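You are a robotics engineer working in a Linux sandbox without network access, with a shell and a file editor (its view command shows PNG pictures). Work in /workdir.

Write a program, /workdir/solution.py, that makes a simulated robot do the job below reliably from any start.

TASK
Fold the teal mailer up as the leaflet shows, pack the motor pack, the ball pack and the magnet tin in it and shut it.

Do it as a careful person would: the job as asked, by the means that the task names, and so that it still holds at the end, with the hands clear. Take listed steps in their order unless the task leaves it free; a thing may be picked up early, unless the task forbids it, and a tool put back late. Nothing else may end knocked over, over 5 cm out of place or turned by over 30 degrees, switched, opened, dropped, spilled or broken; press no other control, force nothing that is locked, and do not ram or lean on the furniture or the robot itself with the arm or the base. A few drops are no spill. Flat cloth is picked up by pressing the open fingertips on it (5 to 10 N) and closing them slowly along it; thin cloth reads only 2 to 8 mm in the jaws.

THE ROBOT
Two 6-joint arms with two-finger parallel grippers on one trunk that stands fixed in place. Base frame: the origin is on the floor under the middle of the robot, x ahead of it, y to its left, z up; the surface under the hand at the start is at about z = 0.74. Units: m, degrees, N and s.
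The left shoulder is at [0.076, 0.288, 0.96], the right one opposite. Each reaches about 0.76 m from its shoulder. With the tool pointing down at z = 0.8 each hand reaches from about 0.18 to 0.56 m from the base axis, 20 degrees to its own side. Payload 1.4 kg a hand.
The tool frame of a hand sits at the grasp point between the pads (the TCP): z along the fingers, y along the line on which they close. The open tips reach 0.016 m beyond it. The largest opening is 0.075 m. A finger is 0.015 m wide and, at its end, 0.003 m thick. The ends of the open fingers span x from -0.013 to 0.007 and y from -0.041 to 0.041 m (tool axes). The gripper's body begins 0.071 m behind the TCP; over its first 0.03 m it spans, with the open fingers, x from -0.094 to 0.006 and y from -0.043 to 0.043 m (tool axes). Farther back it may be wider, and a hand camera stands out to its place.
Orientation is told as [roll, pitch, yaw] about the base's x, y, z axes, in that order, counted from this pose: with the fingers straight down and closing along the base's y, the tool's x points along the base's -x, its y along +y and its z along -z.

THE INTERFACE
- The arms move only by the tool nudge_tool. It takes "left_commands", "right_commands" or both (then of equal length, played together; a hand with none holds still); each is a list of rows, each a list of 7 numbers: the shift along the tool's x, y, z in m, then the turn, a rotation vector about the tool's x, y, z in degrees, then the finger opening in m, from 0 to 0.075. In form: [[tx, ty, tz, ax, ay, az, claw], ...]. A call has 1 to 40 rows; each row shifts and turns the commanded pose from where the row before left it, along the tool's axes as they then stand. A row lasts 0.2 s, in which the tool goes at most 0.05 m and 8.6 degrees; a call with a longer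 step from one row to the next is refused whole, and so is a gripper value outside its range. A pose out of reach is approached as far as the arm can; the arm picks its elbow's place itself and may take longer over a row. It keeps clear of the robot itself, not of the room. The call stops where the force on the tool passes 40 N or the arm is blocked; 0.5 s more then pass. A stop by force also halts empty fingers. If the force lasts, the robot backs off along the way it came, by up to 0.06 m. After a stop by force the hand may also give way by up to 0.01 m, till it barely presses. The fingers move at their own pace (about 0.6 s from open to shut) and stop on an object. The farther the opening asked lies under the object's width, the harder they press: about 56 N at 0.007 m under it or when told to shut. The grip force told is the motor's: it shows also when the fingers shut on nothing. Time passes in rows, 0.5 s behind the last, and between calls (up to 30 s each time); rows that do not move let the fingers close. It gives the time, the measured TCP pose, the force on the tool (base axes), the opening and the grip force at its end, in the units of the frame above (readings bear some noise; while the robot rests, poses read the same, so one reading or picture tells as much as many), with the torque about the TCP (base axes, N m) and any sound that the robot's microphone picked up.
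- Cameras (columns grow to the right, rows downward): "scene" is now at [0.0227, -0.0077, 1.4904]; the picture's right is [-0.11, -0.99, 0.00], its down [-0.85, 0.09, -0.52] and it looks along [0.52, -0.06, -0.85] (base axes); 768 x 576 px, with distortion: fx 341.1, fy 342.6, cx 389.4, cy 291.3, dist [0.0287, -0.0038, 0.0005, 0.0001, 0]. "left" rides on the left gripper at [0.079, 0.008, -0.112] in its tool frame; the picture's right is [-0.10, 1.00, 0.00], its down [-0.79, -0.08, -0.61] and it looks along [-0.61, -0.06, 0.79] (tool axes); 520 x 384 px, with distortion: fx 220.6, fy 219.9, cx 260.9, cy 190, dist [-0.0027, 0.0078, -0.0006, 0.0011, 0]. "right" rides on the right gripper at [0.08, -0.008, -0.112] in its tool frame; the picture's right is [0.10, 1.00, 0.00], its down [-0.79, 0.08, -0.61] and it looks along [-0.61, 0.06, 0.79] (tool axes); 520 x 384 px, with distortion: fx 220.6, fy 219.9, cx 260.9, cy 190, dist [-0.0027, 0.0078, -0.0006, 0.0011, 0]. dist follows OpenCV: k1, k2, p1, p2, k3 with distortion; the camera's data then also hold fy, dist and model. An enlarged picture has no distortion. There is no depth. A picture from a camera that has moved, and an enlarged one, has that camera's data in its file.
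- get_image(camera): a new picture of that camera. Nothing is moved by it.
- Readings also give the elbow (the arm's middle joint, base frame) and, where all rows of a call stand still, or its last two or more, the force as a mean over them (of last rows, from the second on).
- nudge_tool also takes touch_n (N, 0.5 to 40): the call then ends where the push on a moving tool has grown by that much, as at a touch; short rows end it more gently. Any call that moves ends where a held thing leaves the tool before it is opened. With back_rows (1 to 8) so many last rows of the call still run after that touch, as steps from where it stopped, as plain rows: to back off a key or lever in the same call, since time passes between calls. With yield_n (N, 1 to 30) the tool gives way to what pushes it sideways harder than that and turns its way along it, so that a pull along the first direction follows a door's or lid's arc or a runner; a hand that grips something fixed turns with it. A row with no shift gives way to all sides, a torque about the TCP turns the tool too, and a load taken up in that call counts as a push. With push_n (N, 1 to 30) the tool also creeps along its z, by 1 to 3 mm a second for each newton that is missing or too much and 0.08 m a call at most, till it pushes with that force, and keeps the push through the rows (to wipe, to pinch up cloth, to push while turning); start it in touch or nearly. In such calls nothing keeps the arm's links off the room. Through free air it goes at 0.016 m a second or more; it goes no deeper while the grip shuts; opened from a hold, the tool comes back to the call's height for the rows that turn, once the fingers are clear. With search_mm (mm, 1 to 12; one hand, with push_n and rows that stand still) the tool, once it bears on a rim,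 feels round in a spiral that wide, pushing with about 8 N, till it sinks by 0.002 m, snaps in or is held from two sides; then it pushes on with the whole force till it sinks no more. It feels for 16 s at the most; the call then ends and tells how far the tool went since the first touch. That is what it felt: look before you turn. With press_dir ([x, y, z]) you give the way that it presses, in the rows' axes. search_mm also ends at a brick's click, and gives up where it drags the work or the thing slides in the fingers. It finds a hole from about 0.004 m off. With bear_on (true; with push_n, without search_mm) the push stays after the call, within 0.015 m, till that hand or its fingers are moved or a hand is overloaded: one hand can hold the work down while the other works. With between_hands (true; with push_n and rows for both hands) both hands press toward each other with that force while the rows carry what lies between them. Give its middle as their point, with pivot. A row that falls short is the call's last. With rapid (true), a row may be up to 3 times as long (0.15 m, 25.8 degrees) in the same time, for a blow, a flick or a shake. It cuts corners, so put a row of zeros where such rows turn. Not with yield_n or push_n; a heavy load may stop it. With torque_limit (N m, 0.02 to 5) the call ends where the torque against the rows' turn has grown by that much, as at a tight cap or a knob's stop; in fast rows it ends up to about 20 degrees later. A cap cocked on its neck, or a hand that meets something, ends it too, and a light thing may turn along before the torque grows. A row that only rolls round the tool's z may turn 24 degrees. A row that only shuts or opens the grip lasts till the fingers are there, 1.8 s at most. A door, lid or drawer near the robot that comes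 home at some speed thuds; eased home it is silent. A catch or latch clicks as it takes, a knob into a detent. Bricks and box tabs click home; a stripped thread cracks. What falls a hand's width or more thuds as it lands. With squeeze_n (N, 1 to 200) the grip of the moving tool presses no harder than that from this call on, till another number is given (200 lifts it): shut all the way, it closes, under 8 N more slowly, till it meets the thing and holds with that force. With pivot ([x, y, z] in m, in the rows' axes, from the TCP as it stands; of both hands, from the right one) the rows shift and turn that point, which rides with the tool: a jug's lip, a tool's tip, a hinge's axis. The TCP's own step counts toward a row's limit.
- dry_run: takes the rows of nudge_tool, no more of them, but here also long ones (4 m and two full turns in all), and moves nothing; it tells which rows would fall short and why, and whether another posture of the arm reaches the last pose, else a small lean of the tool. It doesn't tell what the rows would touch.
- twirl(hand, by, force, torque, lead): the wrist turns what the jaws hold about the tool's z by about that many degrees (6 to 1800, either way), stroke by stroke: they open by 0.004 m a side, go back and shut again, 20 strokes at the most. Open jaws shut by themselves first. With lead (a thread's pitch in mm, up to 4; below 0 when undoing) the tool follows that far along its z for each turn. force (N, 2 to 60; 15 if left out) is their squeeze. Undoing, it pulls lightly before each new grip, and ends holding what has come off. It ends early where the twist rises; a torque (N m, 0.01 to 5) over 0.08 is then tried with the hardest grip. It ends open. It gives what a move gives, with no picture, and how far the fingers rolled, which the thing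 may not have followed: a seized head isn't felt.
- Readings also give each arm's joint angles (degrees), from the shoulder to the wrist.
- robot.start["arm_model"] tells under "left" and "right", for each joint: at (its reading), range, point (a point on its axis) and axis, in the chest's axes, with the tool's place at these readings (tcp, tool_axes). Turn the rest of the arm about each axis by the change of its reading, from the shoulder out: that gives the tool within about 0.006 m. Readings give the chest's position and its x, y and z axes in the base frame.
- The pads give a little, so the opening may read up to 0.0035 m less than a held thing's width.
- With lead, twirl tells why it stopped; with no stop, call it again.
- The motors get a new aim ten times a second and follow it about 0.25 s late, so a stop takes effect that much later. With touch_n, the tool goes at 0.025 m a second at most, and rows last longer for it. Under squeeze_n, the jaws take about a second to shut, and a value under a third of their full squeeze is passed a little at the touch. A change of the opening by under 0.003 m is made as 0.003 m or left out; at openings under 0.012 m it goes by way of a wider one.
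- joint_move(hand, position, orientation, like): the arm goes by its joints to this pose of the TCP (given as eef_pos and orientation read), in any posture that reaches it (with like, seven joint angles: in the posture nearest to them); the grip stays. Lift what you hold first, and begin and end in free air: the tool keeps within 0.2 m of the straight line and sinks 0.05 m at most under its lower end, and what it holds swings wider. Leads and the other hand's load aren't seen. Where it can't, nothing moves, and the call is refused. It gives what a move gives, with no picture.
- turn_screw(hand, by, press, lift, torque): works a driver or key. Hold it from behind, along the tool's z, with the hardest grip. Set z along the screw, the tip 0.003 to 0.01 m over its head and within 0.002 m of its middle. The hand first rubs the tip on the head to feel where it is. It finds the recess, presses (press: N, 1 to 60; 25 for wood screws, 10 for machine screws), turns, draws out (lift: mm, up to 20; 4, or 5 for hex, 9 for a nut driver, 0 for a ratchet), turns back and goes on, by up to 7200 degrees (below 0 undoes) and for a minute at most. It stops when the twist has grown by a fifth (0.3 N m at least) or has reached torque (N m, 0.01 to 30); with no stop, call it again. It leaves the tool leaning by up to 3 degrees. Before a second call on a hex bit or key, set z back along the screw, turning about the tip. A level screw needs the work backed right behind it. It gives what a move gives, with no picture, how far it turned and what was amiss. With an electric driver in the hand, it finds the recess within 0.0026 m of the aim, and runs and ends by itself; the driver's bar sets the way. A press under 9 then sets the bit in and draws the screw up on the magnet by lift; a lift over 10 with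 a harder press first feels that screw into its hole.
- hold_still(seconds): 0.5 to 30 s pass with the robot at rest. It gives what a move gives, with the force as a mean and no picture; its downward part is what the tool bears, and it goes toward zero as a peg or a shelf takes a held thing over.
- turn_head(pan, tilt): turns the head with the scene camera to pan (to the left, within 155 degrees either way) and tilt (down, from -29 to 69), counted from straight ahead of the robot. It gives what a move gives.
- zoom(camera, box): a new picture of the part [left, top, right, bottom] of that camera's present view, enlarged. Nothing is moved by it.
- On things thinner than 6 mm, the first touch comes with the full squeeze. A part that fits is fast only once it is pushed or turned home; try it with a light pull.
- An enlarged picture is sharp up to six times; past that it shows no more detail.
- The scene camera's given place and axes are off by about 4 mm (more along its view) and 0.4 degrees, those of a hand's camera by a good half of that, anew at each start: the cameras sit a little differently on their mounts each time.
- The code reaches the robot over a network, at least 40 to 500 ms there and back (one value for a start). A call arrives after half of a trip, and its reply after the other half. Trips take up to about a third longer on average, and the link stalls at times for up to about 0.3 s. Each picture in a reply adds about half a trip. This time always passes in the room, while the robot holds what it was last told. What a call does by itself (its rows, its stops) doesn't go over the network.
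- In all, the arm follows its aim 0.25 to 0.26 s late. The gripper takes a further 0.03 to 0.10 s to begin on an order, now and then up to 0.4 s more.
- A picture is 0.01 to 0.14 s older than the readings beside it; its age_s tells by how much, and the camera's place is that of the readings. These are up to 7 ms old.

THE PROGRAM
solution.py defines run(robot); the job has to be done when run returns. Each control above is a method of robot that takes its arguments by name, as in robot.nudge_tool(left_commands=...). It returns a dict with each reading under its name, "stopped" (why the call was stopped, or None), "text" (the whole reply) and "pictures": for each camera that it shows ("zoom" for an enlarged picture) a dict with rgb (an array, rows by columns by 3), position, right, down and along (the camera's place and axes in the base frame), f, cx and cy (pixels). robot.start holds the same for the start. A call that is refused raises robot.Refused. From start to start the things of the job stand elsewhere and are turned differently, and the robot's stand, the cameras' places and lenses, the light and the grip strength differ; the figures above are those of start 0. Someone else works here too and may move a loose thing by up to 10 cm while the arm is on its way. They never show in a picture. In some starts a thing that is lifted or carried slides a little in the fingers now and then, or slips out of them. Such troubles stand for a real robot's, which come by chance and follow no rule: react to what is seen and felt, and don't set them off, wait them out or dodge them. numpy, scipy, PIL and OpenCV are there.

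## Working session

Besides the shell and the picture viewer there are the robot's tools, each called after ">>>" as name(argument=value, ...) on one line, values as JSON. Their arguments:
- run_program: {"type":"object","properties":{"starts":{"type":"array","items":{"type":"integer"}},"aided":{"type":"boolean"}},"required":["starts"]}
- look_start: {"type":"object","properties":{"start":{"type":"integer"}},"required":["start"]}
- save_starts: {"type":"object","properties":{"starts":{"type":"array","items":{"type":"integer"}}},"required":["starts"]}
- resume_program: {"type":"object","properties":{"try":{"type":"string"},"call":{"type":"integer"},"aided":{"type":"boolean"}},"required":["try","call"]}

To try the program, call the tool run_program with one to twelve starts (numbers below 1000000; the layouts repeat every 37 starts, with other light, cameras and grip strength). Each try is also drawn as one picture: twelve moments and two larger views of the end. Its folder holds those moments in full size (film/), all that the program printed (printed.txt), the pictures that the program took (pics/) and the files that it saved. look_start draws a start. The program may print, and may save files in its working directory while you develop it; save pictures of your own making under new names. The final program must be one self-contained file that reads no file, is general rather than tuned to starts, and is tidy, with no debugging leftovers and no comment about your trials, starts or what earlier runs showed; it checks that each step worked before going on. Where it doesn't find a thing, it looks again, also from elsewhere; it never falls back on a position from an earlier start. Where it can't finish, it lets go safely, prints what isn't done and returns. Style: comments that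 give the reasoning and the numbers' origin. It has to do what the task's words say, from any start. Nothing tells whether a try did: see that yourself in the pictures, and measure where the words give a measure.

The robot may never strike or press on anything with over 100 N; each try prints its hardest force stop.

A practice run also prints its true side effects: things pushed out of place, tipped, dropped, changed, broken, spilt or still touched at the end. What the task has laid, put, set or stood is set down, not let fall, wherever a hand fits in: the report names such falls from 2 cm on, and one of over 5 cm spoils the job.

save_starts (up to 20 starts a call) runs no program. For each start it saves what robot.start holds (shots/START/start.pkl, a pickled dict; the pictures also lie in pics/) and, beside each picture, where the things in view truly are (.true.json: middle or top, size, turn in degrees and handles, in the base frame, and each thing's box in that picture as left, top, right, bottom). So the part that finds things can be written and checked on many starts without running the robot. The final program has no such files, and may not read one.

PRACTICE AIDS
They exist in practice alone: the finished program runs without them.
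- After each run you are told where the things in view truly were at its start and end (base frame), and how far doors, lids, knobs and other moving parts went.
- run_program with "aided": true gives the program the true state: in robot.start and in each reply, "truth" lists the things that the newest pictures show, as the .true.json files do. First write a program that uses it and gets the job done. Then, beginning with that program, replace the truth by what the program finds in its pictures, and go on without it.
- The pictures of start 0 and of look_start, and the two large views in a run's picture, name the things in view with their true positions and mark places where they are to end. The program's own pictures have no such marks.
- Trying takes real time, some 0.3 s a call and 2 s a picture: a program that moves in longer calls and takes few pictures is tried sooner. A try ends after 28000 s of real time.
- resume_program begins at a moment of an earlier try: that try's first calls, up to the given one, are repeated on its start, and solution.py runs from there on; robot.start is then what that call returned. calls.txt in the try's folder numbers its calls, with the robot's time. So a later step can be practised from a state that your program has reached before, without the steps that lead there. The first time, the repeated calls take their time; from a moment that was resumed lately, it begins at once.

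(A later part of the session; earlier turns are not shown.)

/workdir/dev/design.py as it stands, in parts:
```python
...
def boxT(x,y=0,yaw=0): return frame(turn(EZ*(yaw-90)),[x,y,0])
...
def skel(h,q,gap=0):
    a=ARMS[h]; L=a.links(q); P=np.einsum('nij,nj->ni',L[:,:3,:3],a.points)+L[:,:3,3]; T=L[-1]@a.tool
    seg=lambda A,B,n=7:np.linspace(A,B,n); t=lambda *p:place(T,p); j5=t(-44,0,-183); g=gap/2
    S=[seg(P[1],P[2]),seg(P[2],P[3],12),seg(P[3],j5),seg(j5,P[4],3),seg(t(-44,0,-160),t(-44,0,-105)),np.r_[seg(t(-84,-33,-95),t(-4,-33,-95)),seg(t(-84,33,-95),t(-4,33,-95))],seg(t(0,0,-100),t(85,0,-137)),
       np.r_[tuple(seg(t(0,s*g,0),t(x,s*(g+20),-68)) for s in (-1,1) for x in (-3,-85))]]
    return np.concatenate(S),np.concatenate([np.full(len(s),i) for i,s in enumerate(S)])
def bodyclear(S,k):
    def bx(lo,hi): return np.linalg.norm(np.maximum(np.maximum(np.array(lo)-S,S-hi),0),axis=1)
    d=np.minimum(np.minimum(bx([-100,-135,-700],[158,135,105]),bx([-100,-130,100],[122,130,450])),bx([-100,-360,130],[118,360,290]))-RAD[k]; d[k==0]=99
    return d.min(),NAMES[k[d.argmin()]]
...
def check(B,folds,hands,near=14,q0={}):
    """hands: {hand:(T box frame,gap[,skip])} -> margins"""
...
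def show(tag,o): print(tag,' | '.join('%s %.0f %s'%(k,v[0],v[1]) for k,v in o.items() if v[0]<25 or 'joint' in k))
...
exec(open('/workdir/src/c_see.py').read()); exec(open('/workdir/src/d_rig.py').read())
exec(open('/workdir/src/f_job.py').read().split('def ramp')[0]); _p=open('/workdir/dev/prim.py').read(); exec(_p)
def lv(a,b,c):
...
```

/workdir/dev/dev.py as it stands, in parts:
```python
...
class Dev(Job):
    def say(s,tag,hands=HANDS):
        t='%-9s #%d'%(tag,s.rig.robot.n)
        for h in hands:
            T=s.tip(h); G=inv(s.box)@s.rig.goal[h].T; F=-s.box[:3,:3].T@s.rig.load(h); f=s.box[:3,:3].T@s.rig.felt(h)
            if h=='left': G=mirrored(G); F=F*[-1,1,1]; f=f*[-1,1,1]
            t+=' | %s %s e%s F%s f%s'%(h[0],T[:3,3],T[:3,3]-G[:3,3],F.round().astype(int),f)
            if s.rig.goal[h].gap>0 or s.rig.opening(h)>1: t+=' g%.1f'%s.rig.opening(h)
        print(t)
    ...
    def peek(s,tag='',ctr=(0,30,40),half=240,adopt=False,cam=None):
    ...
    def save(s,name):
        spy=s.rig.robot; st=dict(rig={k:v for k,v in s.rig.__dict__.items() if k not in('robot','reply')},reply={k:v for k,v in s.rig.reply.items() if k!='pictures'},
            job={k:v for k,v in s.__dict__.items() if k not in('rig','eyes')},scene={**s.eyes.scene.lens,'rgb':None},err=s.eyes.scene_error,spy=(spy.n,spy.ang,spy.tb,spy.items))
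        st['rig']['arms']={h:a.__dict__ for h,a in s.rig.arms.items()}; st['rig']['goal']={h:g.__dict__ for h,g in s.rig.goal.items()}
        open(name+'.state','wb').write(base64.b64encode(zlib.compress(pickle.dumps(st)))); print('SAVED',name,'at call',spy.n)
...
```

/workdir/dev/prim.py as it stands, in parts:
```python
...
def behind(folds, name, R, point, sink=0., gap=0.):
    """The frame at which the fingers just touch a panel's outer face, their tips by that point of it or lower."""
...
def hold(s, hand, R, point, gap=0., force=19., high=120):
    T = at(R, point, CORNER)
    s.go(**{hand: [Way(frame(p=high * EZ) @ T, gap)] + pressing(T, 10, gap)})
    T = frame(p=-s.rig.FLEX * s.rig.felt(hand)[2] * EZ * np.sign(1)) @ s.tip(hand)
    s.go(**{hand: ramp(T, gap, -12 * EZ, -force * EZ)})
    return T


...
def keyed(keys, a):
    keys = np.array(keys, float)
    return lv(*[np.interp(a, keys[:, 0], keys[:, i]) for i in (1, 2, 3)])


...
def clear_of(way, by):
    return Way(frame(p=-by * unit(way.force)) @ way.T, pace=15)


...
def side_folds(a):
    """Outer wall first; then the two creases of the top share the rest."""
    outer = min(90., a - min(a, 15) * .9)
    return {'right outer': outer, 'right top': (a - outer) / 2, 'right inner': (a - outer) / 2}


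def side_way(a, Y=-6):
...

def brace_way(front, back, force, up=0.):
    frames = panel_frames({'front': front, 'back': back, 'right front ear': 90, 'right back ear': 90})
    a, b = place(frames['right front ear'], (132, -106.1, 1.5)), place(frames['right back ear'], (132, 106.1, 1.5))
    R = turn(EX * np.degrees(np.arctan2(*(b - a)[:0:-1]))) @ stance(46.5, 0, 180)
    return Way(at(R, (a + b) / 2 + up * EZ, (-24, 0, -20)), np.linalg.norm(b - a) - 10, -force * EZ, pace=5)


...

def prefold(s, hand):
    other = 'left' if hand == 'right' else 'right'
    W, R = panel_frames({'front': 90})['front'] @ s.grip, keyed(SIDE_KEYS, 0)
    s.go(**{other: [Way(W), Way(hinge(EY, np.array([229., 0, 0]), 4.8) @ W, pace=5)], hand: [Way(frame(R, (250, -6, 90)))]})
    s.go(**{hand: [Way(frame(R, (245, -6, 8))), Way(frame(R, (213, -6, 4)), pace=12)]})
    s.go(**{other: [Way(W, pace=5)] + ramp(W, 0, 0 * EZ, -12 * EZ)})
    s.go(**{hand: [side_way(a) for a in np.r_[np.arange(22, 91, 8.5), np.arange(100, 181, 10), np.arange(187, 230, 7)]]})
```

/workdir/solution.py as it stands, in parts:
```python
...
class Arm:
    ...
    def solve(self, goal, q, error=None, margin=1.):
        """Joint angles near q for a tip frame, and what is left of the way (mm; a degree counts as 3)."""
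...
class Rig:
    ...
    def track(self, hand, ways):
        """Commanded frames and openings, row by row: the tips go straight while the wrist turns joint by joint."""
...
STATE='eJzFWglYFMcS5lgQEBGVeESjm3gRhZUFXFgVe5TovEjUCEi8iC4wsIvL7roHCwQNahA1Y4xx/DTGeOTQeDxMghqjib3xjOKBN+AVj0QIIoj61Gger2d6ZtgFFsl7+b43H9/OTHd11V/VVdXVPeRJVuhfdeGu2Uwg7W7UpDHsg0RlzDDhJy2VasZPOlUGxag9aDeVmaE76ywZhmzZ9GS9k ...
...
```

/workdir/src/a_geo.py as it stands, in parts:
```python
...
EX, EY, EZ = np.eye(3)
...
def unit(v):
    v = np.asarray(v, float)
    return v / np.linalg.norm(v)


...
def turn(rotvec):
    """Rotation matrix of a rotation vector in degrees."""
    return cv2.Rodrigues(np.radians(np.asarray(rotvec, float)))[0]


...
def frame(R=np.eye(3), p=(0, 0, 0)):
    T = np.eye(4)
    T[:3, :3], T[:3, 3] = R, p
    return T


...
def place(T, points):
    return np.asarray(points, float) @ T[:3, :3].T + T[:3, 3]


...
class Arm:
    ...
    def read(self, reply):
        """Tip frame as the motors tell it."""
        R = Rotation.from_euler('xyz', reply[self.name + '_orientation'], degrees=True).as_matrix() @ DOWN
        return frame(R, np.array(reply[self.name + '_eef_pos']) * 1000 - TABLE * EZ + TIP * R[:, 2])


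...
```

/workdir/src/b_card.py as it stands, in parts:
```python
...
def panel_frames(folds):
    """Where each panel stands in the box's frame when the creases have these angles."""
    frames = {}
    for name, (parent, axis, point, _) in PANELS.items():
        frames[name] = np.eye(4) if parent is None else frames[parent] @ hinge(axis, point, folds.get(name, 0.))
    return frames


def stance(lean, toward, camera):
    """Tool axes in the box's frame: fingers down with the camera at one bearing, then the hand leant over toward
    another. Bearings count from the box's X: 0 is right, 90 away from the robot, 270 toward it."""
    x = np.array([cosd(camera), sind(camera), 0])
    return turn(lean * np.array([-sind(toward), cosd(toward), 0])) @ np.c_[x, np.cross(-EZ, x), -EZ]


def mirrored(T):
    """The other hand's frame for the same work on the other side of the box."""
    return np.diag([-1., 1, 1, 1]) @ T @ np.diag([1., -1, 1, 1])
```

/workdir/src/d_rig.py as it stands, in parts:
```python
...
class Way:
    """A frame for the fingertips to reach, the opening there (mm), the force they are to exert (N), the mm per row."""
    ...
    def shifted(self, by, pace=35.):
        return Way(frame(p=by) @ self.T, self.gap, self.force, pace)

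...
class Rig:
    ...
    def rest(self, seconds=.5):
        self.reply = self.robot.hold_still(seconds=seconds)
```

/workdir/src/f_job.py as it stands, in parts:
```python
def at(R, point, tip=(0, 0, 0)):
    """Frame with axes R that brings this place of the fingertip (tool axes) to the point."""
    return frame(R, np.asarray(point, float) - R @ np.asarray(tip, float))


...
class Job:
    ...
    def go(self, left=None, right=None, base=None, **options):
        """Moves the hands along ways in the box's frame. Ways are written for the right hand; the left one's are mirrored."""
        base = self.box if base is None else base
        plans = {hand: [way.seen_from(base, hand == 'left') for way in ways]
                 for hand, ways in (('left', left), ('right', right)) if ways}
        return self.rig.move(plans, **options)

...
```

>>> resume_program(try="runs/044_start19", call=134, aided=true)

```text
start 19: the program ran to its end; ended at 322 s after 8 calls; force stops 0; side effects: mailer left front ear is still touched; mailer left back ear is still touched; picture: runs/046_start19/film.png
truly, at the start (base frame, m): teal mailer middle [0.336, -0.001, 0.741], turned -78.0 degrees; motor pack middle [0.279, 0.287, 0.749], turned -99.0 degrees; teal mailer inside top [0.34, 0.0, 0.743], turned -78.0 degrees; ball pack middle [0.417, 0.238, 0.748], turned 21.0 degrees; magnet tin middle [0.353, -0.45, 0.748], turned -162.0 degrees; teal mailer right outer wall middle [0.363, -0.128, 0.741], turned to -0.0 degrees (shut 90.0, open 0.0); teal mailer right front ear middle [0.278, -0.135, 0.741], turned to -0.0 degrees (shut 90.0, open 0.0); teal mailer right wall top middle [0.37, -0.162, 0.741], turned to 0.0 degrees (shut 90.0, open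 0.0); teal mailer right inner wall middle [0.377, -0.196, 0.741], turned to 0.0 degrees (shut 90.0, open 0.0); teal mailer front wall middle [0.252, -0.019, 0.741], turned to 0.0 degrees (shut 90.0, open 0.0); teal mailer right back ear middle [0.443, -0.1, 0.741], turned to 0.0 degrees (shut 90.0, open 0.0); teal mailer back wall middle [0.419, 0.017, 0.741], turned to -0.0 degrees (shut 90.0, open 0.0); teal mailer left outer wall middle [0.308, 0.126, 0.741], turned to -0.0 degrees (shut 90.0, open 0.0); teal mailer left wall top middle [0.301, 0.16, 0.741], turned to 0.0 degrees (shut 90.0, open 0.0); teal mailer left inner wall middle [0.294, 0.194, 0.741], turned to 0.0 degrees (shut 90.0, open 0.0); teal mailer left front ear middle [0.229, 0.097, 0.741], turned to -0.0 degrees (shut 90.0, open 0.0)
truly, at the end (base frame, m): teal mailer middle [0.385, 0.014, 0.741], turned -88.0 degrees; motor pack middle [0.279, 0.287, 0.749], turned -99.0 degrees; teal mailer inside top [0.389, 0.014, 0.743], turned -88.0 degrees; ball pack middle [0.463, 0.245, 0.748], turned 17.0 degrees; magnet tin middle [0.353, -0.45, 0.748], turned -162.0 degrees; teal mailer left back ear middle [0.412, 0.11, 0.772], turned to 90.8 degrees (shut 90.0, open 0.0); teal mailer left front ear middle [0.342, 0.106, 0.777], turned to 93.4 degrees (shut 90.0, open 0.0); teal mailer left outer wall middle [0.38, 0.144, 0.742], turned to 0.2 degrees (shut 90.0, open 0.0); teal mailer left lid wing middle [0.439, 0.126, 0.857], turned to -0.4 degrees (shut 90.0, open 0.0); teal mailer right inner wall middle [0.389, -0.105, 0.82], turned to 46.9 degrees (shut 90.0, open 0.0); teal mailer back wall middle [0.439, 0.016, 0.773], turned to 88.5 degrees (shut 90.0, open 0.0); teal mailer front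 wall middle [0.323, 0.012, 0.772], turned to 74.8 degrees (shut 90.0, open 0.0); teal mailer right lid wing middle [0.447, -0.094, 0.857], turned to -0.4 degrees (shut 90.0, open 0.0); teal mailer lid middle [0.442, 0.016, 0.857], turned to -0.8 degrees (shut 90.0, open 0.0); teal mailer right wall top middle [0.39, -0.125, 0.793], turned to 34.8 degrees (shut 90.0, open 0.0); teal mailer left wall top middle [0.379, 0.179, 0.742], turned to -0.3 degrees (shut 90.0, open 0.0)
truly, parts that move: teal mailer right outer wall turns from 90 (shut) to 0 (open) degrees: -0 at the start, -0 to 89.5 on the way, 50 at the end; teal mailer right front ear turns from 90 (shut) to 0 (open) degrees: -0 at the start, -0 to 90.8 on the way, 86.8 at the end; teal mailer right wall top turns from 90 (shut) to 0 (open) degrees: 0 at the start, 0 to 55.1 on the way, 34.8 at the end; teal mailer right inner wall turns from 90 (shut) to 0 (open) degrees: 0 at the start, 0 to 82.8 on the way, 46.9 at the end; teal mailer front wall turns from 90 (shut) to 0 (open) degrees: 0 at the start, 0 to 78 on the way, 74.8 at the end; teal mailer right back ear turns from 90 (shut) to 0 (open) degrees: 0 at the start, 0 to 91.9 on the way, 85.3 at the end; teal mailer back wall turns from 90 (shut) to 0 (open) degrees: -0 at the start, -0 to 88.5 on the way, 88.5 at the end; teal mailer left outer wall turns from 90 (shut) to 0 (open) degrees: -0 at the start, -0 to 0.2 on the way, 0.2 at the end
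  ~ box d=[-6.   0.2 -0. ] tilt 0 F 76 LI 0 RFE 87 RBE 85 RO 50 RT 35 RI 47
SAVED loose at call 136
on        #137 | l [63.8  7.4 64.8] e[-0.2  0.8 -1.8] F[ 0 -1 -3] f[ 1.6  0.  -1.2] g66.7
  ~ box d=[ 0.  0. -0.] tilt 0 F 76 B 63 LFE 90 LBE 87 RO 50 RT 35 RI 47
in        #139 | l [64.3 -0.4 52.8] e[ 0.3 -0.4 -2.4] F[-1  3 -9] f[ 2.  -0.9 -5.2] g18.4
  ~ box d=[ 0.  1. -0.] tilt 0 F 75 B 88 LID -1 LFE 92 LBE 90 RT 35 RI 47
firm      #141 | l [64.7 -0.9 51.5] e[ 0.7 -0.9 -3.7] F[  0   2 -15] f[  1.5   0.4 -11.5] g17.8
  ~ box d=[ 0.  1. -0.] tilt 0 F 75 B 88 LID -1 LFE 93 LBE 91 RT 35 RI 47
SAVED braced at call 142
```

```bash
cd /workdir && cat > dev/x10.py <<'E'
def bw(front,back,force,up=0.,u=132,depth=20,tilt=0):
    v=np.interp(u,[120.2,144.6],[113,98.6])
    frames = panel_frames({'front': front, 'back': back, 'right front ear': 90, 'right back ear': 90})
    a, b = place(frames['right front ear'], (u, -v, 1.5))-tilt*EZ, place(frames['right back ear'], (u, v, 1.5))+tilt*EZ
    R = turn(EX * np.degrees(np.arctan2(*(b - a)[:0:-1]))) @ stance(46.5, 0, 180)
    th=np.interp(depth, [0, 26, 71], [1.9, 6.5, 24])
    return Way(at(R, (a + b) / 2 + up * EZ, (-5-.95*depth, 0, -depth)), min(75,np.linalg.norm(b - a) - th*(2 if u>122 else 1)), -force * EZ, pace=5)
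def main(s):
    f,b=76,63
    for kw in (dict(),dict(tilt=1.5),dict(tilt=-1.5),dict(u=120.2,depth=50),dict(u=126,depth=30)):
        print(kw); W=lambda *a:bw(*a,**kw)
        s.go(left=[Way(W(f,b,0,50).T,W(f,b,0).gap),W(f,b,0,8).shifted(0*EZ,20),W(f,b,0,-1)]+[W(f,b,F) for F in (4,8,12,15)]); s.say('on',['left'])
        s.go(left=[W(f+(92-f)*t,b+(92-b)*t,15) for t in np.linspace(0,1,9)]); s.say('in',['left']); s.peek(half=170)
        s.go(left=[W(92,92,F) for F in (10,5)]+[W(f+(92-f)*t,b+(92-b)*t,0,8*(1-t)) for t in np.linspace(1,0,4)]+[Way(W(f,b,0,50).T,W(f,b,0).gap)]); s.peek(half=170,adopt=True)
        f,b=s.folds['front'],s.folds['back']
E
./mk x10 runs/046_start19/loose.state
```

```text
(no output)
```

>>> resume_program(try="runs/046_start19", call=136, aided=true)

```text
start 19: the program ran to its end; ended at 340 s after 15 calls; force stops 0; side effects: none; picture: runs/047_start19/film.png
truly, at the start (base frame, m): teal mailer middle [0.336, -0.001, 0.741], turned -78.0 degrees; motor pack middle [0.279, 0.287, 0.749], turned -99.0 degrees; teal mailer inside top [0.34, 0.0, 0.743], turned -78.0 degrees; ball pack middle [0.417, 0.238, 0.748], turned 21.0 degrees; magnet tin middle [0.353, -0.45, 0.748], turned -162.0 degrees; teal mailer right outer wall middle [0.363, -0.128, 0.741], turned to -0.0 degrees (shut 90.0, open 0.0); teal mailer right front ear middle [0.278, -0.135, 0.741], turned to -0.0 degrees (shut 90.0, open 0.0); teal mailer right wall top middle [0.37, -0.162, 0.741], turned to 0.0 degrees (shut 90.0, open 0.0); teal mailer right inner wall middle [0.377, -0.196, 0.741], turned to 0.0 degrees (shut 90.0, open 0.0); teal mailer front wall middle [0.252, -0.019, 0.741], turned to 0.0 degrees (shut 90.0, open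 0.0); teal mailer right back ear middle [0.443, -0.1, 0.741], turned to 0.0 degrees (shut 90.0, open 0.0); teal mailer back wall middle [0.419, 0.017, 0.741], turned to -0.0 degrees (shut 90.0, open 0.0); teal mailer left outer wall middle [0.308, 0.126, 0.741], turned to -0.0 degrees (shut 90.0, open 0.0); teal mailer left wall top middle [0.301, 0.16, 0.741], turned to 0.0 degrees (shut 90.0, open 0.0); teal mailer left inner wall middle [0.294, 0.194, 0.741], turned to 0.0 degrees (shut 90.0, open 0.0); teal mailer left front ear middle [0.229, 0.097, 0.741], turned to -0.0 degrees (shut 90.0, open 0.0)
truly, at the end (base frame, m): teal mailer middle [0.379, 0.012, 0.741], turned -86.0 degrees; motor pack middle [0.279, 0.287, 0.749], turned -99.0 degrees; teal mailer inside top [0.383, 0.013, 0.743], turned -86.0 degrees; ball pack middle [0.463, 0.245, 0.748], turned 17.0 degrees; magnet tin middle [0.353, -0.45, 0.748], turned -162.0 degrees; teal mailer right inner wall middle [0.387, -0.108, 0.819], turned to 46.7 degrees (shut 90.0, open 0.0); teal mailer left front ear middle [0.331, 0.105, 0.778], turned to 89.2 degrees (shut 90.0, open 0.0); teal mailer left lid wing middle [0.459, 0.128, 0.852], turned to -0.4 degrees (shut 90.0, open 0.0); teal mailer left back ear middle [0.412, 0.111, 0.777], turned to 86.6 degrees (shut 90.0, open 0.0); teal mailer right wall top middle [0.389, -0.127, 0.792], turned to 34.6 degrees (shut 90.0, open 0.0); teal mailer lid middle [0.466, 0.019, 0.852], turned to -0.1 degrees (shut 90.0, open 0.0); teal mailer right lid wing middle [0.474, -0.091, 0.852], turned to -0.9 degrees (shut 90.0, open 0.0); teal mailer left outer wall middle [0.37, 0.142, 0.742], turned to 0.2 degrees (shut 90.0, open 0.0); teal mailer front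 wall middle [0.315, 0.008, 0.771], turned to 70.2 degrees (shut 90.0, open 0.0); teal mailer back wall middle [0.442, 0.017, 0.772], turned to 73.3 degrees (shut 90.0, open 0.0); teal mailer right front ear middle [0.344, -0.086, 0.778], turned to 87.5 degrees (shut 90.0, open 0.0)
truly, parts that move: teal mailer right outer wall turns from 90 (shut) to 0 (open) degrees: -0 at the start, -0 to 89.5 on the way, 49.1 at the end; teal mailer right front ear turns from 90 (shut) to 0 (open) degrees: -0 at the start, -0 to 90.8 on the way, 87.5 at the end; teal mailer right wall top turns from 90 (shut) to 0 (open) degrees: 0 at the start, 0 to 55.1 on the way, 34.6 at the end; teal mailer right inner wall turns from 90 (shut) to 0 (open) degrees: 0 at the start, 0 to 82.8 on the way, 46.7 at the end; teal mailer front wall turns from 90 (shut) to 0 (open) degrees: 0 at the start, 0 to 92.5 on the way, 70.2 at the end; teal mailer right back ear turns from 90 (shut) to 0 (open) degrees: 0 at the start, 0 to 91.9 on the way, 85.3 at the end; teal mailer back wall turns from 90 (shut) to 0 (open) degrees: -0 at the start, -0 to 92.5 on the way, 73.3 at the end; teal mailer left outer wall turns from 90 (shut) to 0 (open) degrees: -0 at the start, -0 to 0.3 on the way, 0.2 at the end
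{}
on        #137 | l [65.3 10.2 60.6] e[ 1.3  3.4 -5.8] F[  0   2 -15] f[  4.3  -1.7 -10.9] g64.5
in        #138 | l [64.5 -0.4 51.4] e[ 0.5 -0.4 -4.5] F[ -1   3 -16] f[  3.   -0.3 -12.4] g18.9
  ~ box d=[ 0.  1. -0.] tilt 0 F 76 B 92 LID -1 LFE 92 LBE 88 RT 35 RI 47
  ~ box d=[ 0.9 -3.   1. ] tilt 0 B 68 LFE 89 LBE 88 RFE 87 RO 50 RT 35 RI 47
{'tilt': 1.5}
on        #142 | l [65.1  8.8 59.1] e[ 1.1  4.8 -6.8] F[ -1   0 -14] f[ 7.7 -3.  -8.1] g58.6
in        #143 | l [63.4 -1.7 53.8] e[-0.6 -1.4 -2. ] F[ -4   5 -20] f[  3.1  -0.2 -13.2] g19.7
  ~ box d=[-2.3 -4.9  1. ] tilt 0 F 76 B 92 LFE 90 LBE 91 RW -1 RT 35 RI 47
  ~ box d=[-2.3 -5.9  2. ] tilt 0 F 73 B 71 LFE 90 LBE 88 RW -1 RO 49 RT 35 RI 47
{'tilt': -1.5}
on        #147 | l [63.5 -4.2 61. ] e[-0.4 -5.1 -5.1] F[ -3   5 -20] f[  6.    1.5 -10.3] g58.1
in        #148 | l [63.9 -3.4 51.2] e[-0.  -3.8 -4.7] F[ -2   3 -18] f[  3.9   1.2 -12. ] g18.1
  ~ box d=[ 0.  0. -0.] tilt 0 F 92 B 91 LID -1 LFE 90 LBE 88 RW -1 RT 35 RI 47
  ~ box d=[ 3.3  3.7 -1. ] tilt 0 F 70 B 73 LFE 89 LBE 87 RFE 88 RW -1 RT 35 RI 47
{'u': 120.2, 'depth': 50}
 line 703, in run
    try: main(Dev.load(spy,STATE) if STATE else Dev(spy))
         ~~~~^^^^^^^^^^^^^^^^^^^^^^^^^^^^^^^^^^^^^^^^^^^^
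  File "solution.py", line 905, in main
    s.go(left=[Way(W(f,b,0,50).T,W(f,b,0).gap),W(f,b,0,8).shifted(0*EZ,20),W(f,b,0,-1)]+[W(f,b,F) for F in (4,8,12,15)]); s.say('on',['left'])
    ~~~~^^^^^^^^^^^^^^^^^^^^^^^^^^^^^^^^^^^^^^^^^^^^^^^^^^^^^^^^^^^^^^^^^^^^^^^^^^^^^^^^^^^^^^^^^^^^^^^^^^^^^^^^^^^^^^^^
  File "solution.py", line 581, in go
    return self.rig.move(plans, **options)
           ~~~~~~~~~~~~~^^^^^^^^^^^^^^^^^^
  File "solution.py", line 431, in move
    tracks = {hand: self.track(hand, ways) for hand, ways in plans.items()}
                    ~~~~~~~~~~^^^^^^^^^^^^
  File "solution.py", line 416, in track
    raise Trouble(f'the {hand} hand cannot reach {way.T[:3, 3].round()}')
<run_path>.Trouble: the left hand cannot reach [378.  28. 119.]
```

```bash
cd /workdir && cat > /tmp/d.py <<'E'
exec(open('/workdir/dev/design.py').read())
print(ARMS['left'].limits)
def bw(front,back,depth,yaw,lean,up=0):
    fr = panel_frames({'front': front, 'back': back, 'right front ear': 90, 'right back ear': 90})
    a, b = place(fr['right front ear'], (120.2, -113, 1.5)), place(fr['right back ear'], (120.2, 113, 1.5))
    R = turn(EX * np.degrees(np.arctan2(*(b - a)[:0:-1]))) @ stance(lean, yaw, 180+yaw)
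    th=np.interp(depth, [0, 26, 71], [1.9, 6.5, 24])
    return at(R, (a + b) / 2+up*EZ , (-5-.95*depth, 0, -depth)), min(75,np.linalg.norm(b - a) - th)
f={'front':76,'back':65,**{f'{s} {w} ear':90 for s in('left','right') for w in('front','back')},**side_folds(229)}
w=side_way(229)
for xc,y in((385,0),(400,0),(385,30)):
  for yaw in (0,-10,-20):
    for a,b,up in((76,73,30),(92,92,0)):
        f.update(front=a,back=b); T,g=bw(a,b,42,yaw,46.5,up); H={'left':(mirrored(T),g,('left front ear','left back ear')),'right':(w.T,w.gap,('right inner','right outer','right top','right front ear'))}
        show('%d %d %d %d'%(xc,y,yaw,a),{k:v for k,v in check(boxT(xc,y),f,H).items() if k[0]!='r'})
E
python3 /tmp/d.py
```

```text
[[-148.  173.]
 [ -88.  118.]
 [   2.  175.]
 [ -88.   88.]
 [   2.  178.]
 [-118.  118.]]
385 0 0 76 l joint 3 J6 [ 18  30 122  10  46 115] | l card 18 left wing [-73 -62 -72]
385 0 0 92 l joint 3 J6 [ 18  36 123   3  46 115] | l card 4 left wing [  6 -44 -88]
385 0 -10 76 l joint -32 J6 [ 19  26 129  -3  51 118]
385 0 -10 92 l joint -33 J6 [ 19  33 130 -11  51 118] | l card 2 left wing [  6 -44 -72]
385 0 -20 76 l joint -70 J6 [ 20  24 136 -14  56 118]
385 0 -20 92 l joint -71 J6 [ 20  32 136 -23  56 118] | l card 2 left wing [  6 -44 -72]
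400 0 0 76 l joint 4 J6 [ 17  32 118  13  46 114] | l card 18 left wing [-73 -62 -72]
400 0 0 92 l joint 4 J6 [ 17  38 119   6  46 114] | l card 4 left wing [  6 -44 -88]
400 0 -10 76 l joint -30 J6 [ 18  29 126  -1  50 118]
400 0 -10 92 l joint -30 J6 [ 18  35 126  -8  50 118] | l card 2 left wing [  6 -44 -72]
400 0 -20 76 l joint -68 J6 [ 19  26 132 -12  56 118]
400 0 -20 92 l joint -68 J6 [ 19  34 133 -20  56 118] | l card 2 left wing [  6 -44 -72]
385 30 0 76 l joint 10 J6 [ 13  29 123  15  45 108] | l card 18 left wing [-73 -62 -72]
385 30 0 92 l joint 10 J6 [ 13  35 124   8  45 108] | l card 4 left wing [  6 -44 -88]
385 30 -10 76 l joint -14 J6 [ 14  25 130   1  48 118]
385 30 -10 92 l joint -14 J6 [ 14  32 131  -7  48 118] | l card 2 left wing [  6 -44 -72]
385 30 -20 76 l joint -54 J6 [ 15  23 137 -11  54 118]
385 30 -20 92 l joint -54 J6 [ 15  31 138 -20  54 118] | l card 2 left wing [  6 -44 -72]
```

```bash
cd /workdir && python3 - <<'E'
s=open('/tmp/d.py').read().split('for xc,y in')[0]
open('/tmp/d.py','w').write(s+'''
for xc,y,by in((385,14,2),(385,40,0),(385,20,-10),(385,20,10)):
  for yaw,lean,depth in ((0,46.5,42),(0,40,42),(5,44,35),(5,44,42),(10,44,35)):
    t=''
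    for a,b,up in((74,68,30),(92,92,0)):
        f.update(front=a,back=b); T,g=bw(a,b,depth,yaw,lean,up); H={'left':(mirrored(T),g,('left front ear','left back ear')),'right':(w.T,w.gap,('right inner','right outer','right top','right front ear'))}
        o=check(boxT(xc,y,by),f,H); t+=' J%.0f card %.0f arms %.0f body %.0f |'%(o['l joint'][0],o['l card'][0],o['arms'][0],min(o['l body'][0],o['r body'][0]))
    print(xc,y,by,'|',yaw,lean,depth,t)
''')
E
python3 /tmp/d.py
```

```text
[[-148.  173.]
 [ -88.  118.]
 [   2.  175.]
 [ -88.   88.]
 [   2.  178.]
 [-118.  118.]]
385 14 2 | 0 46.5 42  J3 card 25 arms 50 body 41 | J3 card 4 arms 57 body 41 |
385 14 2 | 0 40 42  J3 card 26 arms 50 body 41 | J3 card 4 arms 53 body 41 |
385 14 2 | 5 44 35  J12 card 22 arms 63 body 41 | J12 card 0 arms 68 body 41 |
385 14 2 | 5 44 42  J10 card 20 arms 53 body 41 | J10 card 2 arms 59 body 41 |
385 14 2 | 10 44 35  J20 card 17 arms 61 body 41 | J19 card 0 arms 70 body 41 |
385 40 0 | 0 46.5 42  J12 card 25 arms 50 body 31 | J12 card 4 arms 57 body 31 |
385 40 0 | 0 40 42  J11 card 26 arms 50 body 31 | J11 card 4 arms 51 body 31 |
385 40 0 | 5 44 35  J21 card 22 arms 63 body 31 | J21 card 0 arms 68 body 31 |
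385 40 0 | 5 44 42  J19 card 20 arms 53 body 31 | J19 card 2 arms 59 body 31 |
385 40 0 | 10 44 35  J28 card 17 arms 61 body 31 | J28 card 0 arms 69 body 31 |
385 20 -10 | 0 46.5 42  J23 card 25 arms 50 body 29 | J23 card 4 arms 57 body 29 |
385 20 -10 | 0 40 42  J21 card 26 arms 50 body 29 | J21 card 4 arms 47 body 29 |
385 20 -10 | 5 44 35  J31 card 22 arms 63 body 29 | J31 card 0 arms 66 body 29 |
385 20 -10 | 5 44 42  J29 card 20 arms 53 body 29 | J29 card 2 arms 57 body 29 |
385 20 -10 | 10 44 35  J31 card 17 arms 61 body 29 | J31 card 0 arms 65 body 29 |
385 20 10 | 0 46.5 42  J-24 card 25 arms 54 body 45 | J-25 card 4 arms 60 body 45 |
385 20 10 | 0 40 42  J-22 card 26 arms 54 body 45 | J-23 card 4 arms 55 body 45 |
385 20 10 | 5 44 35  J1 card 22 arms 63 body 45 | J1 card 0 arms 68 body 45 |
385 20 10 | 5 44 42  J-2 card 20 arms 53 body 45 | J-3 card 2 arms 60 body 45 |
385 20 10 | 10 44 35  J9 card 17 arms 61 body 45 | J8 card 0 arms 70 body 45 |
```

```bash
cd /workdir && python3 - <<'E'
s=open('dev/prim.py').read()
a=s.index('def brace_way'); b=s.index('def prefold')
s=s[:a]+'''def brace_way(front, back, force, up=0., depth=42):
    frames = panel_frames({'front': front, 'back': back, 'right front ear': 90, 'right back ear': 90})
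    a, b = place(frames['right front ear'], (120.2, -113, 1.5)), place(frames['right back ear'], (120.2, 113, 1.5))
    R = turn(EX * np.degrees(np.arctan2(*(b - a)[:0:-1]))) @ stance(45, 3, 183)
    return Way(at(R, (a + b) / 2 + up * EZ, (-5 - .95 * depth, 0, -depth)), min(75, np.linalg.norm(b - a) - 12), -force * EZ, pace=5)


def brace(s, hand):
    f, b = s.folds['front'], s.folds['back']
    W = lambda t, F, up=0: brace_way(f + (93 - f) * t, b + (93 - b) * t, F, up)
    s.go(**{hand: [W(0, 0, 45).shifted(0 * EZ), W(0, 0, 8).shifted(0 * EZ, 20), W(0, 0, -1)] + [W(0, F) for F in (4, 8, 12, 15)]}); s.say('on', [hand])
    s.go(**{hand: [W(t, 15) for t in np.linspace(0, 1, 9)]}); s.say('in', [hand]); s.peek(half=170, adopt=True)


'''+s[b:]
open('dev/prim.py','w').write(s)
E
cat > dev/x10.py <<'E'
def main(s):
    s.folds.update(front=76,back=63)
    brace(s,'left'); s.save('braced')
    w=side_way(130); 
    s.go(right=[Way(frame(p=(60,0,-8))@w.T,w.gap),Way(frame(p=(41,0,-15))@w.T,w.gap,pace=10)]+[side_way(a) for a in np.r_[np.arange(130, 181, 10), np.arange(187, 230, 7)]]); s.say('229'); s.peek(half=170)
    s.save('str')
    for a in (245,260,270):
        s.go(right=[side_way(a)],squeeze_n=12); s.say(str(a),['right']); s.peek(half=170)
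    w=side_way(270); s.go(right=[Way(w.T,0,-8*EZ)],squeeze_n=20); s.say('squeeze',['right']); s.peek(half=170)
    s.save('sq')
E
./mk x10 runs/046_start19/loose.state
```

```text
(no output)
```

>>> resume_program(try="runs/046_start19", call=136, aided=true)

```text
start 19: the program ran to its end; ended at 331 s after 13 calls; force stops 0; side effects: mailer right front ear is still touched; mailer left front ear is still touched; mailer left back ear is still touched; mailer right inner is still touched; picture: runs/048_start19/film.png
truly, at the start (base frame, m): teal mailer middle [0.336, -0.001, 0.741], turned -78.0 degrees; motor pack middle [0.279, 0.287, 0.749], turned -99.0 degrees; teal mailer inside top [0.34, 0.0, 0.743], turned -78.0 degrees; ball pack middle [0.417, 0.238, 0.748], turned 21.0 degrees; magnet tin middle [0.353, -0.45, 0.748], turned -162.0 degrees; teal mailer right outer wall middle [0.363, -0.128, 0.741], turned to -0.0 degrees (shut 90.0, open 0.0); teal mailer right front ear middle [0.278, -0.135, 0.741], turned to -0.0 degrees (shut 90.0, open 0.0); teal mailer right wall top middle [0.37, -0.162, 0.741], turned to 0.0 degrees (shut 90.0, open 0.0); teal mailer right inner wall middle [0.377, -0.196, 0.741], turned to 0.0 degrees (shut 90.0, open 0.0); teal mailer front wall middle [0.252, -0.019, 0.741], turned to 0.0 degrees (shut 90.0, open 0.0); teal mailer right back ear middle [0.443, -0.1, 0.741], turned to 0.0 degrees (shut 90.0, open 0.0); teal mailer back wall middle [0.419, 0.017, 0.741], turned to -0.0 degrees (shut 90.0, open 0.0); teal mailer left outer wall middle [0.308, 0.126, 0.741], turned to -0.0 degrees (shut 90.0, open 0.0); teal mailer left wall top middle [0.301, 0.16, 0.741], turned to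 0.0 degrees (shut 90.0, open 0.0); teal mailer left inner wall middle [0.294, 0.194, 0.741], turned to 0.0 degrees (shut 90.0, open 0.0); teal mailer left front ear middle [0.229, 0.097, 0.741], turned to -0.0 degrees (shut 90.0, open 0.0)
truly, at the end (base frame, m): teal mailer middle [0.384, 0.014, 0.741], turned -88.0 degrees; motor pack middle [0.279, 0.287, 0.749], turned -99.0 degrees; teal mailer inside top [0.388, 0.014, 0.743], turned -88.0 degrees; ball pack middle [0.463, 0.245, 0.748], turned 17.0 degrees; magnet tin middle [0.353, -0.45, 0.748], turned -162.0 degrees; teal mailer right front ear middle [0.349, -0.083, 0.777], turned to 90.0 degrees (shut 90.0, open 0.0); teal mailer right inner wall middle [0.389, -0.117, 0.766], turned to 98.6 degrees (shut 90.0, open 0.0); teal mailer right outer wall middle [0.389, -0.116, 0.749], turned to 13.6 degrees (shut 90.0, open 0.0); teal mailer right back ear middle [0.422, -0.081, 0.775], turned to 88.7 degrees (shut 90.0, open 0.0); teal mailer right wall top middle [0.39, -0.147, 0.76], turned to 62.7 degrees (shut 90.0, open 0.0); teal mailer left back ear middle [0.416, 0.112, 0.775], turned to 84.7 degrees (shut 90.0, open 0.0); teal mailer left front ear middle [0.342, 0.107, 0.777], turned to 89.2 degrees (shut 90.0, open 0.0); teal mailer back wall middle [0.443, 0.016, 0.773], turned to 81.2 degrees (shut 90.0, open 0.0); teal mailer front wall middle [0.322, 0.011, 0.772], turned to 75.2 degrees (shut 90.0, open 0.0); teal mailer lid middle [0.457, 0.016, 0.855], turned to -0.8 degrees (shut 90.0, open 0.0); teal mailer left lid wing middle [0.453, 0.126, 0.856], turned to -0.4 degrees (shut 90.0, open 0.0)
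truly, parts that move: teal mailer right outer wall turns from 90 (shut) to 0 (open) degrees: -0 at the start, -0 to 89.5 on the way, 13.6 at the end; teal mailer right front ear turns from 90 (shut) to 0 (open) degrees: -0 at the start, -0 to 96.9 on the way, 90 at the end; teal mailer right wall top turns from 90 (shut) to 0 (open) degrees: 0 at the start, 0 to 69.7 on the way, 62.7 at the end; teal mailer right inner wall turns from 90 (shut) to 0 (open) degrees: 0 at the start, 0 to 100.9 on the way, 98.6 at the end; teal mailer front wall turns from 90 (shut) to 0 (open) degrees: 0 at the start, 0 to 79 on the way, 75.2 at the end; teal mailer right back ear turns from 90 (shut) to 0 (open) degrees: 0 at the start, 0 to 97.7 on the way, 88.7 at the end; teal mailer back wall turns from 90 (shut) to 0 (open) degrees: -0 at the start, -0 to 81.5 on the way, 81.2 at the end; teal mailer left outer wall turns from 90 (shut) to 0 (open) degrees: -0 at the start, -0 to 0.2 on the way, 0.2 at the end
on        #137 | l [35.6  6.7 60. ] e[ 2.   2.6 -7.2] F[  0  -3 -16] f[  2.3  -0.3 -11. ] g74.5
in        #138 | l [36.3  9.  56. ] e[ 2.7 12.2 -5.2] F[ -4   2 -21] f[  2.3  -4.3 -11. ] g39.7
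  ~ box d=[ 0.  0. -0.] tilt 0 F 76 B 72 LID -1 LFE 89 LBE 82 RT 35 RI 47
SAVED braced at call 139
229       #140 | l [35.3 -1.3 57.9] e[ 1.7  1.9 -3.3] F[ -3   3 -22] f[ -0.5  -0.4 -14.2] g38.9 | r [93.6 -8.2 36.5] e[12.7 -2.2 -0.3] F[-4  4 -3] f[-4.1  2.7 -8.2] g37.8
  ~ box d=[ 0.  0. -0.] tilt 0 F 75 B 82 LID -1 LFE 89 LBE 84 RFE 95 RBE 96 RO 19 RT 69 RI 86
SAVED str at call 141
245       #142 | r [91.4 -6.1 30.2] e[ 5.6 -0.1  1.3] F[ 2 -3  0] f[-2.4  2.6 -7.3] g29.7
  ~ box d=[ 0.  0. -0.] tilt 0 F 75 B 81 LID -1 LFE 89 LBE 84 RFE 97 RBE 98 RO 20 RT 70 RI 95
260       #144 | r [92.8 -6.3 26.2] e[ 1.7 -0.3  2. ] F[-1  1 -4] f[-1.8  2.7 -7.6] g17.8
  ~ box d=[ 0.  0. -0.] tilt 0 F 75 B 81 LID -1 LFE 89 LBE 85 RFE 95 RBE 96 RO 19 RT 69 RI 99
270       #146 | r [95.4 -5.3 25.2] e[0.4 0.7 2.5] F[ 2 -1  0] f[-1.5  2.5 -7.6] g11.9
  ~ box d=[ 0.  0. -0.] tilt 0 F 75 B 81 LID -1 LFE 89 LBE 85 RFE 94 RBE 94 RO 18 RT 69 RI 101
squeeze   #148 | r [95.8 -6.8 23.4] e[ 0.9 -0.8  0.7] F[ 3 -2 -7] f[ -1.    3.4 -15.2] g1.9
  ~ box d=[ 0.  0. -0.] tilt 0 F 75 B 81 LID -1 LFE 89 LBE 85 RFE 90 RBE 89 RO 14 RT 63 RI 99
SAVED sq at call 149
```

```bash
cd /workdir && cat > dev/x11.py <<'E'
def main(s):
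    hold(s,'left',stance(35,0,0),(150,0,3),20)
    K=[(70,25,-8,0),(110,22,-15,350),(150,15,-24,340)]
    def way(a,f):
        F=panel_frames({'front':a})['front']; n=F[:3,2]; d=unit(n-EZ*np.interp(a,[90,125],[0,.7]))
        return Way(behind({'front':a},'front',keyed(K,a),(35,-108)),force=f*d/(d@n),pace=10)
    st=clear_of(way(76,1),10)
    s.go(right=[Way(frame(p=60*EZ)@st.T),st]+[way(a,(a-72)*.085) for a in np.linspace(76,126,12)]); s.say('126',['right']); s.peek(half=170)
    for a,f in ((131,6),(135,9),(139,12),(144,15),(150,17)):
        s.go(right=[way(a-2,f-1.5),way(a,f)]); s.rig.rest(3); s.say('%d %d'%(a,f),['right']); s.peek(half=170)
    s.rig.rest(10); s.peek(half=170)
    s.go(right=[way(a,f) for a,f in zip(np.linspace(145,75,12),np.interp(np.linspace(145,75,12),[75,125,145],[0,3.5,12]))]+[st,Way(frame(p=60*EZ)@st.T)]); s.peek(half=170)
E
./mk x11 runs/040_start19/b2.state
```

```text
(no output)
```

>>> resume_program(try="runs/040_start19", call=89, aided=true)

```text
start 19: the program ran to its end; ended at 185 s after 2 calls; force stops 0; side effects: mailer left side is still touched; picture: runs/049_start19/film.png
truly, at the start (base frame, m): teal mailer middle [0.336, -0.001, 0.741], turned -78.0 degrees; motor pack middle [0.279, 0.287, 0.749], turned -99.0 degrees; teal mailer inside top [0.34, 0.0, 0.743], turned -78.0 degrees; ball pack middle [0.417, 0.238, 0.748], turned 21.0 degrees; magnet tin middle [0.353, -0.45, 0.748], turned -162.0 degrees; teal mailer right outer wall middle [0.363, -0.128, 0.741], turned to -0.0 degrees (shut 90.0, open 0.0); teal mailer right front ear middle [0.278, -0.135, 0.741], turned to -0.0 degrees (shut 90.0, open 0.0); teal mailer right wall top middle [0.37, -0.162, 0.741], turned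 to 0.0 degrees (shut 90.0, open 0.0); teal mailer right inner wall middle [0.377, -0.196, 0.741], turned to 0.0 degrees (shut 90.0, open 0.0); teal mailer front wall middle [0.252, -0.019, 0.741], turned to 0.0 degrees (shut 90.0, open 0.0); teal mailer right back ear middle [0.443, -0.1, 0.741], turned to 0.0 degrees (shut 90.0, open 0.0); teal mailer back wall middle [0.419, 0.017, 0.741], turned to -0.0 degrees (shut 90.0, open 0.0); teal mailer left outer wall middle [0.308, 0.126, 0.741], turned to -0.0 degrees (shut 90.0, open 0.0); teal mailer left wall top middle [0.301, 0.16, 0.741], turned to 0.0 degrees (shut 90.0, open 0.0); teal mailer left inner wall middle [0.294, 0.194, 0.741], turned to 0.0 degrees (shut 90.0, open 0.0); teal mailer left front ear middle [0.229, 0.097, 0.741], turned to -0.0 degrees (shut 90.0, open 0.0)
truly, at the end (base frame, m): teal mailer middle [0.354, 0.005, 0.741], turned -89.0 degrees; motor pack middle [0.279, 0.287, 0.749], turned -99.0 degrees; teal mailer inside top [0.358, 0.005, 0.743], turned -89.0 degrees; ball pack middle [0.435, 0.241, 0.748], turned 18.0 degrees; magnet tin middle [0.353, -0.45, 0.748], turned -162.0 degrees; teal mailer left wall top middle [0.351, 0.17, 0.741], turned to 1.1 degrees (shut 90.0, open 0.0); teal mailer left outer wall middle [0.352, 0.135, 0.741], turned to -0.1 degrees (shut 90.0, open 0.0); teal mailer left inner wall middle [0.351, 0.204, 0.742], turned to 0.6 degrees (shut 90.0, open 0.0); teal mailer left front ear middle [0.291, 0.122, 0.771], turned to 0.0 degrees (shut 90.0, open 0.0); teal mailer left back ear middle [0.415, 0.125, 0.77], turned to 0.2 degrees (shut 90.0, open 0.0); teal mailer left lid wing middle [0.439, 0.117, 0.852], turned to 0.2 degrees (shut 90.0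, open 0.0); teal mailer front wall middle [0.292, 0.004, 0.772], turned to 75.4 degrees (shut 90.0, open 0.0); teal mailer back wall middle [0.418, 0.006, 0.772], turned to 73.1 degrees (shut 90.0, open 0.0); teal mailer lid middle [0.441, 0.006, 0.852], turned to 1.3 degrees (shut 90.0, open 0.0); teal mailer right lid wing middle [0.443, -0.104, 0.852], turned to 0.3 degrees (shut 90.0, open 0.0); teal mailer tuck flap middle [0.462, 0.007, 0.93], turned to 1.5 degrees (shut 90.0, open 0.0)
truly, parts that move: teal mailer right outer wall turns from 90 (shut) to 0 (open) degrees: -0 at the start, -0 to -0 on the way, -0 at the end; teal mailer right front ear turns from 90 (shut) to 0 (open) degrees: -0 at the start, -0 to -0 on the way, -0 at the end; teal mailer right wall top turns from 90 (shut) to 0 (open) degrees: 0 at the start, 0 to 0 on the way, 0 at the end; teal mailer right inner wall turns from 90 (shut) to 0 (open) degrees: 0 at the start, 0 to 0 on the way, 0 at the end; teal mailer front wall turns from 90 (shut) to 0 (open) degrees: 0 at the start, 0 to 75.4 on the way, 75.4 at the end; teal mailer right back ear turns from 90 (shut) to 0 (open) degrees: 0 at the start, 0 to 0 on the way, 0 at the end; teal mailer back wall turns from 90 (shut) to 0 (open) degrees: -0 at the start, -0 to 73.1 on the way, 73.1 at the end; teal mailer left outer wall turns from 90 (shut) to 0 (open) degrees: -0 at the start, -0.1 to 0.1 on the way, -0.1 at the end
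:
  File "solution.py", line 703, in run
    try: main(Dev.load(spy,STATE) if STATE else Dev(spy))
         ~~~~^^^^^^^^^^^^^^^^^^^^^^^^^^^^^^^^^^^^^^^^^^^^
  File "solution.py", line 901, in main
    s.go(right=[Way(frame(p=60*EZ)@st.T),st]+[way(a,(a-72)*.085) for a in np.linspace(76,126,12)]); s.say('126',['right']); s.peek(half=170)
    ~~~~^^^^^^^^^^^^^^^^^^^^^^^^^^^^^^^^^^^^^^^^^^^^^^^^^^^^^^^^^^^^^^^^^^^^^^^^^^^^^^^^^^^^^^^^^^
  File "solution.py", line 581, in go
    return self.rig.move(plans, **options)
           ~~~~~~~~~~~~~^^^^^^^^^^^^^^^^^^
  File "solution.py", line 431, in move
    tracks = {hand: self.track(hand, ways) for hand, ways in plans.items()}
                    ~~~~~~~~~~^^^^^^^^^^^^
  File "solution.py", line 416, in track
    raise Trouble(f'the {hand} hand cannot reach {way.T[:3, 3].round()}')
<run_path>.Trouble: the right hand cannot reach [285. -37.  54.]
```

```bash
cd /workdir && cat > dev/dry.py <<'E'
"""Runs solution.py (dev build with STATE) on a perfect kinematic robot, to catch reach errors and body clearances."""
import sys,io,contextlib,os
os.chdir('/tmp')
exec(open('/workdir/dev/design.py').read().split("exec(open('/workdir/src/c_see.py')")[0])
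G={}; exec(open('/workdir/solution.py').read(),G)
log=[]
def move(rig,plans,**o):
    tr={}
    for h,ways in plans.items():
        tr[h]=[]
        for w in ways:
            try: t=rig.track(h,[w])
            except G['Trouble']:
                print('UNREACH',h,w.T[:3,3],rig.arms[h].solve(w.T,rig.posture[h],rig.arms[h].error)); raise
            tr[h]+=t; q=rig.posture[h]; lim=rig.arms[h].limits; m=np.minimum(q-lim[:,0],lim[:,1]-q); S=skel(h,q,w.gap); b=bodyclear(*S)
            line=sys._getframe(2).f_code.co_name
            if m.min()<6 or b[0]<8 or q[2]>158: log.append('%s %s J%d %.0f q%s body %.0f %s'%(line,h,m.argmin()+1,m.min(),q.round().astype(int),*b))
        rig.sent[h]=tr[h][-1][0]
    rig.robot.n+=1
    return True
R=G['Rig']; R.move=move; R.rest=lambda s,t=.5:None; R.where=lambda s,h:s.goal[h].T; R.felt=lambda s,h:s.goal[h].force; R.opening=lambda s,h:max(s.goal[h].gap,2.2)
D=G['Dev']; D.say=lambda *a,**k:None; D.peek=lambda *a,**k:None; D.save=lambda *a:None
class Fake: start={}
G['run'](Fake()); seen={}
for l in log: seen.setdefault(tuple(l.split()[:3]),[]).append(l)
for k,v in seen.items(): print(len(v),v[len(v)//2])
print('dry done')
E
python3 dev/dry.py 2>&1 | grep -v '^ ' | cut -c1-200
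```

```text
UNREACH right [285.2 -36.7  53.5] (array([  51.8,    8.4,  149.2,   -4.3,   78.8, -117. ]), np.float64(36.58545148226047))
Traceback (most recent call last):
Trouble: the right hand cannot reach [285. -37.  54.]

2 main right J6 31 q[ 54  10 143   0  79 -87] body 5 fore
1 main right J3 30 q[ 56   9 145  -1  80 -85] body -1 fore
dry done
```

```bash
cd /workdir && sed -i 's/K=\[.*/K=[(70,33,-2,0),(110,28,-10,-10),(150,20,-20,-20)]/' dev/x11.py && ./mk x11 runs/040_start19/b2.state && python3 dev/dry.py 2>&1 | grep -v '^ ' | cut -c1-200
```

```text
dry done
```

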